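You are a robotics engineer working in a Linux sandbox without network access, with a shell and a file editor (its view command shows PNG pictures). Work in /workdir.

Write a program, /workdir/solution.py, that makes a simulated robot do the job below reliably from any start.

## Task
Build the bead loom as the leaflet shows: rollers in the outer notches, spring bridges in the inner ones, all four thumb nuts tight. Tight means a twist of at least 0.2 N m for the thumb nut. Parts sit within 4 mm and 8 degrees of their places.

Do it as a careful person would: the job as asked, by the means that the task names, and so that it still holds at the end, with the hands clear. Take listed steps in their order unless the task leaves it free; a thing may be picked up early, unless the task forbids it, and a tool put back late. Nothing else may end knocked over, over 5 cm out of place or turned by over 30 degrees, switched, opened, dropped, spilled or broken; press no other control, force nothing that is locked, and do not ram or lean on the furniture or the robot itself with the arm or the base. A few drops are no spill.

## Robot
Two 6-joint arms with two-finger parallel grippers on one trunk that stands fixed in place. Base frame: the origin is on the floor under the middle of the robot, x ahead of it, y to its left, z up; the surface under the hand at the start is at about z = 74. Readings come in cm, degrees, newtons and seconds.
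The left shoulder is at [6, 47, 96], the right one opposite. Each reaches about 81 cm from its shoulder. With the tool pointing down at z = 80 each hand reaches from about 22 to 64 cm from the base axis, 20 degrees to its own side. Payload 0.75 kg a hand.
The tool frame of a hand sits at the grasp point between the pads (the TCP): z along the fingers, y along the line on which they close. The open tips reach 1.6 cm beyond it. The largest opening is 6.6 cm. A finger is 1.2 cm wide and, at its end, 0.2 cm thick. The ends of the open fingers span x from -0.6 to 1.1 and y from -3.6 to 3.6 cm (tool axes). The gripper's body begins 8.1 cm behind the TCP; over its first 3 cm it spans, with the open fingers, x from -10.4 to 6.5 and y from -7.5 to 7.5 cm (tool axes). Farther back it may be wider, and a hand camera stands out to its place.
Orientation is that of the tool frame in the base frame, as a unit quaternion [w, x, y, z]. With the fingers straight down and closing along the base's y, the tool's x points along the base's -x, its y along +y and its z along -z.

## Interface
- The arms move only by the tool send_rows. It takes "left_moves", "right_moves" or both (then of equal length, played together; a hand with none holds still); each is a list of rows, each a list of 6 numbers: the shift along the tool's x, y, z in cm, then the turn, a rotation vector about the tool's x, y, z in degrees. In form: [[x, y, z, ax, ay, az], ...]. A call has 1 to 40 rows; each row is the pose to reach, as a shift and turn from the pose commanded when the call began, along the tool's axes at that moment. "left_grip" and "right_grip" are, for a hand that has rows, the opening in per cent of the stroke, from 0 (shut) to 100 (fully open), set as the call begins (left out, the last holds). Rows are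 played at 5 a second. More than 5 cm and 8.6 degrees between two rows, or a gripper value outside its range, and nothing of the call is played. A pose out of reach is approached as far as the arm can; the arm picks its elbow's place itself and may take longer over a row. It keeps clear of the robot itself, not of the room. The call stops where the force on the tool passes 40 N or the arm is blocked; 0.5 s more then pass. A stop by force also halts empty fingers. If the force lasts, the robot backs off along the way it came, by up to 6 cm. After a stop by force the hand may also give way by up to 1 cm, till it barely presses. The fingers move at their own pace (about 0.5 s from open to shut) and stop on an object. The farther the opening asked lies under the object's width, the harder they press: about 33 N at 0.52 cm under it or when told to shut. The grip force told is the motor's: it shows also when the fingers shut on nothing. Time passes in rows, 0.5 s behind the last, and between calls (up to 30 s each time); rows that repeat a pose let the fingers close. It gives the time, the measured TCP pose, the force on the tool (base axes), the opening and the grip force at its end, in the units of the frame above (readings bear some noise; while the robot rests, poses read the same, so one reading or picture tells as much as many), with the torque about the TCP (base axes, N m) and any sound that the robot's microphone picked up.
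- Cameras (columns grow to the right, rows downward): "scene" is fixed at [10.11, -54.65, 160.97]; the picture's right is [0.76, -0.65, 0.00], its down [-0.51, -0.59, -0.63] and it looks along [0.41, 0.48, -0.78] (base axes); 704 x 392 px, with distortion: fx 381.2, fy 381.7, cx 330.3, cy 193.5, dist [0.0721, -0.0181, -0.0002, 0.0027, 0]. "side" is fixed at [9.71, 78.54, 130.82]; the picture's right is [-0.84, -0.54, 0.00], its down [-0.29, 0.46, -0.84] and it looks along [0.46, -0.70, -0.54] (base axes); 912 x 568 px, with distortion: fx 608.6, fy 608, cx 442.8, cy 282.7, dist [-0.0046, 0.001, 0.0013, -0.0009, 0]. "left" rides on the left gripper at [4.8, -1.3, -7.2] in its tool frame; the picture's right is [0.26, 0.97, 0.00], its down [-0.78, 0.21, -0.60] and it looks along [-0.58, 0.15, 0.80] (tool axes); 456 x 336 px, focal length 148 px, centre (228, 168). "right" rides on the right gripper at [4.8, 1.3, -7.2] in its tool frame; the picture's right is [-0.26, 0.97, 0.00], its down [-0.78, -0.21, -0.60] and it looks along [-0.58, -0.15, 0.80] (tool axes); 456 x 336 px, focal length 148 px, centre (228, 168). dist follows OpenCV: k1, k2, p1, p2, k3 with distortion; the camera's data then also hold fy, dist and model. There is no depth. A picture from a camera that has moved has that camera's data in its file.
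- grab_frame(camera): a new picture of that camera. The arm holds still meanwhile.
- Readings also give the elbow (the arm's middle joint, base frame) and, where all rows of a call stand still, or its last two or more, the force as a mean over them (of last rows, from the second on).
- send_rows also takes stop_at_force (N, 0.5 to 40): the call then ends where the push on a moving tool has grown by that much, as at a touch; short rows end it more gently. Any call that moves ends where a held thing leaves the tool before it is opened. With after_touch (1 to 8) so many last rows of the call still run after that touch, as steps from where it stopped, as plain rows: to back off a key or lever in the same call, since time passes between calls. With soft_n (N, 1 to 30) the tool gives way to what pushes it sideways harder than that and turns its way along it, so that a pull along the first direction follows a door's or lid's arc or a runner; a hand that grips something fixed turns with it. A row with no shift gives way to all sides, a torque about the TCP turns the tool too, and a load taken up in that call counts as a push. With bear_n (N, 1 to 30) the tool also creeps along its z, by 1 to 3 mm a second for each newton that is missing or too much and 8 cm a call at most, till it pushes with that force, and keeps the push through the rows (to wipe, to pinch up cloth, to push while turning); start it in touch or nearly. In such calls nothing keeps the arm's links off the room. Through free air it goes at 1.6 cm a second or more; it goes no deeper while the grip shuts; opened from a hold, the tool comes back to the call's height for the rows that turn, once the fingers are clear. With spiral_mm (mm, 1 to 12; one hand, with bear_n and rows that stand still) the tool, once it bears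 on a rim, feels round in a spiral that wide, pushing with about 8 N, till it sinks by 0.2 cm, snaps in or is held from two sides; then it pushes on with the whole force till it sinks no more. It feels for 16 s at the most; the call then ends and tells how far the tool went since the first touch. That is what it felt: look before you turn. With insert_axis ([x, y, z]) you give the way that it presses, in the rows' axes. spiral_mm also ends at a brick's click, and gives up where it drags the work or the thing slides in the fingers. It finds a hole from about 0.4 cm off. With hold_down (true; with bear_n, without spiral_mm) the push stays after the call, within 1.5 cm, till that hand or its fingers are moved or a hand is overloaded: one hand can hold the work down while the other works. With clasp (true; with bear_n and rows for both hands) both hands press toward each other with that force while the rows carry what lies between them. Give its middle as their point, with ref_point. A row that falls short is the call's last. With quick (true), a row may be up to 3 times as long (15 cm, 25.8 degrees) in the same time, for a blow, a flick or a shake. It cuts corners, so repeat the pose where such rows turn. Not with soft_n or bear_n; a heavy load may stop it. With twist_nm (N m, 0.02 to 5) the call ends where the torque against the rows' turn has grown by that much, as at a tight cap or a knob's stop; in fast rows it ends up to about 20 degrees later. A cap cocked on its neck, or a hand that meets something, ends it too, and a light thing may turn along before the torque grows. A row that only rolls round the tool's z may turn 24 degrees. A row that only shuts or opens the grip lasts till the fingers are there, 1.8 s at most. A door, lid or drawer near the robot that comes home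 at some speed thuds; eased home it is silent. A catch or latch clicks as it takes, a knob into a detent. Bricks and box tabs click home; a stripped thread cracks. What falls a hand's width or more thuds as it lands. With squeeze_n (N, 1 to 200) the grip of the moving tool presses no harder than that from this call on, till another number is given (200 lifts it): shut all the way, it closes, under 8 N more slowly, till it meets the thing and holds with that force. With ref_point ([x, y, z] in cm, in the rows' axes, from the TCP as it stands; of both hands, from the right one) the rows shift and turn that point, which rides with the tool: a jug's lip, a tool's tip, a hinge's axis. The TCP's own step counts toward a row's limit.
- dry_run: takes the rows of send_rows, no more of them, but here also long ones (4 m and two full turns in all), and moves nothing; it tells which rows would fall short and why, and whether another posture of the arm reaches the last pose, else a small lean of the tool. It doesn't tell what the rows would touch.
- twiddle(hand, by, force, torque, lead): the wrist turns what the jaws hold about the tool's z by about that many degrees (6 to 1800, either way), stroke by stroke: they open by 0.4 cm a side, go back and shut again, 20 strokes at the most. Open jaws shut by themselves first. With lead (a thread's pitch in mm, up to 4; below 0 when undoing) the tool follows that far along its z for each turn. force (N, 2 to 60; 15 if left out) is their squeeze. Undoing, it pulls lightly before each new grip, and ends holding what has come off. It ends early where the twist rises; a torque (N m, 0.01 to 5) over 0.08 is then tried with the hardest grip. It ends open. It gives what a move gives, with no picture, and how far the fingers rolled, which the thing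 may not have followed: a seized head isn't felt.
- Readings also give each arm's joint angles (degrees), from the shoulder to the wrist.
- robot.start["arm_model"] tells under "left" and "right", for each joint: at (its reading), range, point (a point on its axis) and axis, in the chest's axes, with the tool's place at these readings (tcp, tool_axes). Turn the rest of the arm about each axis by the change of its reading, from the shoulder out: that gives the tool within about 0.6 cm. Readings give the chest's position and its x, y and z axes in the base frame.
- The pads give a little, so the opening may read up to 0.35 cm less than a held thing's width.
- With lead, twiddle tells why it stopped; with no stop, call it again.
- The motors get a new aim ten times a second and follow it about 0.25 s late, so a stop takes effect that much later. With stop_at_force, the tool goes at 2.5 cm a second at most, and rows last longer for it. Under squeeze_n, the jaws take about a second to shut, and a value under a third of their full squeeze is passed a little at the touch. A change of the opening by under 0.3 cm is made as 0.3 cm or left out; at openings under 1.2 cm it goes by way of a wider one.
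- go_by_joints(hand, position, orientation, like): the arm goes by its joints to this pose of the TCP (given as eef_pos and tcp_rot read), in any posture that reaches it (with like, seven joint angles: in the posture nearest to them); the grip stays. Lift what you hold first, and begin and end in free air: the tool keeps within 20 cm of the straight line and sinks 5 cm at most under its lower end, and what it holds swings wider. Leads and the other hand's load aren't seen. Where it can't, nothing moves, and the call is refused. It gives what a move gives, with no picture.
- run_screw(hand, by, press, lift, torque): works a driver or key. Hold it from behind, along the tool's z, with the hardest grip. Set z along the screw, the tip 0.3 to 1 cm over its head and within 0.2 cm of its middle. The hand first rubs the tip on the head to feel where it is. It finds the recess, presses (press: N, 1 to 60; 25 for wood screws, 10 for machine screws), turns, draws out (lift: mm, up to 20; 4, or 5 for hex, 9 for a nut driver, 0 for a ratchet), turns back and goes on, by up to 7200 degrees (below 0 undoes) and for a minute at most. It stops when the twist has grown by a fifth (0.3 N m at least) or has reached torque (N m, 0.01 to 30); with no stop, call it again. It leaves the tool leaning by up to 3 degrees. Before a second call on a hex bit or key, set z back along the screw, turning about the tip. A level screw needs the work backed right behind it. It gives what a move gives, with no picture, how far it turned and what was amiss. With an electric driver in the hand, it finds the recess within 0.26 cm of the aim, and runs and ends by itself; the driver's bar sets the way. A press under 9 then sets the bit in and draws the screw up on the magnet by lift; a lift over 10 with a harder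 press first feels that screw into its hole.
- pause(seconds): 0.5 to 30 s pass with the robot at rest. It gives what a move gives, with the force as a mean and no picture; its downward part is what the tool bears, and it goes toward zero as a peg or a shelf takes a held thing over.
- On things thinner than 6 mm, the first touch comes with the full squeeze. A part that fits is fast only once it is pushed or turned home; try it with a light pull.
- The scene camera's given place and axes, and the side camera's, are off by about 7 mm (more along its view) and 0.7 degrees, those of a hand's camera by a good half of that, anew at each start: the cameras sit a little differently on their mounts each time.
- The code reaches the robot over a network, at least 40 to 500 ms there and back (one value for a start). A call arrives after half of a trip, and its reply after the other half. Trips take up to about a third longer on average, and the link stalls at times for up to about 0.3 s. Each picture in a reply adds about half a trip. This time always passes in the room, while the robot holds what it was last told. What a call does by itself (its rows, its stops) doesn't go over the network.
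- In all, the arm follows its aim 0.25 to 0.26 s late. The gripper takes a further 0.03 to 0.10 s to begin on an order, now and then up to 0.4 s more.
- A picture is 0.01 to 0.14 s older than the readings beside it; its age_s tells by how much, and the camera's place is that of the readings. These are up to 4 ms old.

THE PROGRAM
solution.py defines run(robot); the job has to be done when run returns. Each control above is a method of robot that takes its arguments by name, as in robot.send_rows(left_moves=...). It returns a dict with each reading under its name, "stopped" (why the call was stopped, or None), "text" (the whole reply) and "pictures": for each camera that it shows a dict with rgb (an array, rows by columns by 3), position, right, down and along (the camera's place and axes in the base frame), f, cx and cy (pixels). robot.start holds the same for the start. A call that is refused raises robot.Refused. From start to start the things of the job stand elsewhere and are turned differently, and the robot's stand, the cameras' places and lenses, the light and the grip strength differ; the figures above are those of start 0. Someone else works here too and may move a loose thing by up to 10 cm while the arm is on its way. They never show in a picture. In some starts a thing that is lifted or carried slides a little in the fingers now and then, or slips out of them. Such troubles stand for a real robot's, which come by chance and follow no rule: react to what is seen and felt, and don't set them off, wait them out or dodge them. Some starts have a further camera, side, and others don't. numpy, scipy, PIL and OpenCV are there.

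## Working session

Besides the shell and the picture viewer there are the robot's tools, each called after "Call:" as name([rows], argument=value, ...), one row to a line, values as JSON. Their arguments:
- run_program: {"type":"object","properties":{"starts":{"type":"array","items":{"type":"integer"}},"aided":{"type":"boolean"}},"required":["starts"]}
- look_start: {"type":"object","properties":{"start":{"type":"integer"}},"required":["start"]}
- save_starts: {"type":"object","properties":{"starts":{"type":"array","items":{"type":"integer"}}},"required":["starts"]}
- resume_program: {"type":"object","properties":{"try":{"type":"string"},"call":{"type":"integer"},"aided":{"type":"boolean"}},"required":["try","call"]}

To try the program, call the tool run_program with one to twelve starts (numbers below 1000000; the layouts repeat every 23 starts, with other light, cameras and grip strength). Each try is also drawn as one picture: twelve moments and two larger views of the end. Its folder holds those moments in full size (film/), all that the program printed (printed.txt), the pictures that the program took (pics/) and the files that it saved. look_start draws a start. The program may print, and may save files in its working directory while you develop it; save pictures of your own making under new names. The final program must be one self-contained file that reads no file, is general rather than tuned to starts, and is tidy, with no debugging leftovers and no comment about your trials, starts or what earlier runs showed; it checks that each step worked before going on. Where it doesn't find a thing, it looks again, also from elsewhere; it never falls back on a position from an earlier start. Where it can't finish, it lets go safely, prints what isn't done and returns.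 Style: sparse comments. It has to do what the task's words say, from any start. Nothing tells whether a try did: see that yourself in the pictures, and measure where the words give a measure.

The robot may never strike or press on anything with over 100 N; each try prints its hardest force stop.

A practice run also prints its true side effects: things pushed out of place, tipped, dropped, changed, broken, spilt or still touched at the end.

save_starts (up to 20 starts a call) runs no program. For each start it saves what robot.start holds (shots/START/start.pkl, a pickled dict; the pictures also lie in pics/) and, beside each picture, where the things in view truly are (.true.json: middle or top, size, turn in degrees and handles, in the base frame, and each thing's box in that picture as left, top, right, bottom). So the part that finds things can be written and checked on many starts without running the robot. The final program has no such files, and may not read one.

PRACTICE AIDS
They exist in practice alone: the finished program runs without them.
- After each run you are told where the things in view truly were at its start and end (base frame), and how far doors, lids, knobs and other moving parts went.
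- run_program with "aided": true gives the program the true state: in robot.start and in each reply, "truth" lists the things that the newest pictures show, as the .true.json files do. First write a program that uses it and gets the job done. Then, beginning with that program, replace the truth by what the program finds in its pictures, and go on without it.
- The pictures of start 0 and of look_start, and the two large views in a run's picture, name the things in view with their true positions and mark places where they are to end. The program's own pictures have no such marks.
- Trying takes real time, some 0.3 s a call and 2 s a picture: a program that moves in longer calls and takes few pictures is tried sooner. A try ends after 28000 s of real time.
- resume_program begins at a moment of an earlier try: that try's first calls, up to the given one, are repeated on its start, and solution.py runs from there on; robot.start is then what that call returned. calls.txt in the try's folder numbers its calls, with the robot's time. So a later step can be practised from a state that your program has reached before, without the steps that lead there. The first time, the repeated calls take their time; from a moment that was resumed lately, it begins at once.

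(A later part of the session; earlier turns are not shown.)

Call:
run_program(starts=[126,11], aided=true)

```text
start 126: the program ran to its end; ended at 113 s after 69 calls; force stops 0; side effects: none; picture: runs/027_start126/film.png
truly, at the start (base frame, cm): loom base middle [53.2, 10.1, 78.4], turned 85.0 degrees; warp roller middle [29.0, 50.8, 75.1], turned -15.0 degrees; spring bridge middle [44.5, 40.0, 76.3], turned -90.0 degrees; loom cheek middle [57.0, 32.3, 77.5], turned -90.0 degrees; clamp bar middle [55.1, 40.9, 75.3], turned -60.0 degrees; loom cheek middle [74.2, 44.1, 76.7], turned -137.0 degrees; clamp bar middle [45.8, 32.3, 75.3], turned -90.0 degrees; warp roller middle [43.5, -27.5, 75.9], turned -87.0 degrees; spring bridge middle [43.3, -22.5, 76.3], turned -87.0 degrees; loom cheek middle [57.2, -16.4, 77.5], turned -173.0 degrees; clamp bar middle [53.3, -23.2, 75.3], turned -85.0 degrees; loom cheek middle [69.5, -27.6, 76.7], turned -105.0 degrees; clamp bar middle [54.2, -10.7, 75.3], turned 117.0 degrees; thumb nut middle [28.8, 22.3, 74.7], turned 161.0 degrees; thumb nut middle [42.8, 45.0, 75.6], turned -45.0 degrees; thumb nut middle [36.0, -32.0, 74.8], turned -147.0 degrees
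truly, at the end (base frame, cm): loom base middle [53.2, 10.1, 78.4], turned 85.0 degrees; warp roller middle [29.0, 50.8, 75.1], turned -15.0 degrees; spring bridge middle [44.3, 40.4, 76.3], turned -91.0 degrees; loom cheek middle [56.7, 32.5, 77.5], turned -91.0 degrees; clamp bar middle [55.0, 41.1, 75.3], turned -61.0 degrees; loom cheek middle [74.2, 44.1, 76.7], turned -137.0 degrees; clamp bar middle [45.5, 32.7, 75.3], turned -91.0 degrees; warp roller middle [43.5, -27.5, 75.9], turned -87.0 degrees; spring bridge middle [43.3, -22.5, 76.3], turned -87.0 degrees; loom cheek middle [57.2, -16.4, 77.5], turned -173.0 degrees; clamp bar middle [53.3, -23.2, 75.3], turned -85.0 degrees; loom cheek middle [69.5, -27.6, 76.7], turned -105.0 degrees; clamp bar middle [54.2, -10.7, 75.3], turned 117.0 degrees; thumb nut middle [28.8, 22.3, 74.7], turned 161.0 degrees; thumb nut middle [42.8, 45.4, 75.7], turned -47.0 degrees; thumb nut middle [36.0, -32.0, 74.8], turned -147.0 degrees
down F [-0.2, -0.6, 1.7] Tq [0.04, 0.09, 0.03] open 6.19 0.1 [42.8, 45.0, 75.6] 0 52
shut F [3.1, 0.0, 5.0] Tq [0.03, -0.02, 0.13] open 5.17 28.9 [42.7, 45.2, 75.6] 9 54
9 F [-4.2, -0.3, 6.9] Tq [0.01, -0.28, -0.05] open 5.17 28.8 [42.7, 45.3, 75.6] 10 56
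13 F [-3.8, -0.1, 6.0] Tq [0.06, -0.35, 0.07] open 5.21 28.6 [42.7, 45.4, 75.6] 13 58
17 F [-4.6, 0.0, 6.1] Tq [0.02, -0.36, -0.23] open 5.17 28.6 [42.7, 45.5, 75.6] 16 60
21 F [-1.8, 0.3, 5.1] Tq [-0.04, -0.05, 0.06] open 4.33 0.7 [42.4, 45.3, 75.7] 18 62
up F [1.8, 0.4, -3.4] Tq [-0.06, -0.12, -0.01] open 6.31 0.0 [42.8, 45.4, 75.7] 16 65
[-1.44  0.4   0.7 ] [ 0.   -0.02  1.  ]
seated ---------------- cpu 14 ['221148']

start 11: the program ran to its end; ended at 113 s after 70 calls; force stops 0; side effects: none; picture: runs/027_start11/film.png
truly, at the start (base frame, cm): loom base middle [53.2, 10.1, 78.4], turned 85.0 degrees; warp roller middle [29.0, 50.8, 75.1], turned -15.0 degrees; spring bridge middle [44.5, 40.0, 76.3], turned -90.0 degrees; loom cheek middle [57.0, 32.3, 77.5], turned -90.0 degrees; clamp bar middle [55.1, 40.9, 75.3], turned -60.0 degrees; loom cheek middle [74.2, 44.1, 76.7], turned -137.0 degrees; clamp bar middle [45.8, 32.3, 75.3], turned -90.0 degrees; warp roller middle [43.5, -27.5, 75.9], turned -87.0 degrees; spring bridge middle [43.3, -22.5, 76.3], turned -87.0 degrees; loom cheek middle [57.2, -16.4, 77.5], turned -173.0 degrees; clamp bar middle [53.3, -23.2, 75.3], turned -85.0 degrees; loom cheek middle [69.5, -27.6, 76.7], turned -105.0 degrees; clamp bar middle [54.2, -10.7, 75.3], turned 117.0 degrees; thumb nut middle [28.8, 22.3, 74.7], turned 161.0 degrees; thumb nut middle [42.8, 45.0, 75.6], turned -45.0 degrees; thumb nut middle [36.0, -32.0, 74.8], turned -147.0 degrees
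truly, at the end (base frame, cm): loom base middle [53.2, 10.1, 78.4], turned 85.0 degrees; warp roller middle [29.0, 50.8, 75.1], turned -15.0 degrees; spring bridge middle [44.4, 40.3, 76.3], turned -91.0 degrees; loom cheek middle [56.8, 32.4, 77.5], turned -91.0 degrees; clamp bar middle [55.0, 41.0, 75.3], turned -61.0 degrees; loom cheek middle [74.2, 44.1, 76.7], turned -137.0 degrees; clamp bar middle [45.6, 32.6, 75.3], turned -91.0 degrees; warp roller middle [43.5, -27.5, 75.9], turned -87.0 degrees; spring bridge middle [43.3, -22.5, 76.3], turned -87.0 degrees; loom cheek middle [57.2, -16.4, 77.5], turned -173.0 degrees; clamp bar middle [53.3, -23.2, 75.3], turned -85.0 degrees; loom cheek middle [69.5, -27.6, 76.7], turned -105.0 degrees; clamp bar middle [54.2, -10.7, 75.3], turned 117.0 degrees; thumb nut middle [28.8, 22.3, 74.7], turned 161.0 degrees; thumb nut middle [42.9, 45.3, 75.7], turned -48.0 degrees; thumb nut middle [36.0, -32.0, 74.8], turned -147.0 degrees
down F [-1.1, 0.2, 4.5] Tq [0.01, 0.01, 0.0] open 6.18 0.0 [42.8, 45.0, 75.6] 0 53
shut F [0.5, -0.5, 3.8] Tq [0.06, -0.05, 0.07] open 5.19 29.0 [42.8, 45.3, 75.6] 9 55
9 F [-5.8, -0.5, 12.6] Tq [0.07, -0.52, -0.15] open 5.19 29.7 [42.8, 45.3, 75.6] 10 57
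13 F [-5.4, -0.8, 11.4] Tq [0.03, -0.43, -0.12] open 5.19 29.2 [42.8, 45.3, 75.6] 13 59
17 F [-5.3, -0.7, 8.7] Tq [0.04, -0.4, -0.2] open 5.16 29.4 [42.9, 45.3, 75.6] 16 61
21 F [-1.5, -0.3, 12.3] Tq [0.07, -0.26, -0.07] open 5.13 28.2 [42.9, 45.3, 75.7] 20 63
up F [0.3, 0.0, -2.9] Tq [-0.09, -0.17, 0.01] open 6.32 0.1 [42.9, 45.3, 75.7] 19 66
[-1.36  0.4   0.7 ] [-0.   -0.01  1.  ]
seated ---------------- cpu 14 ['221224']
```

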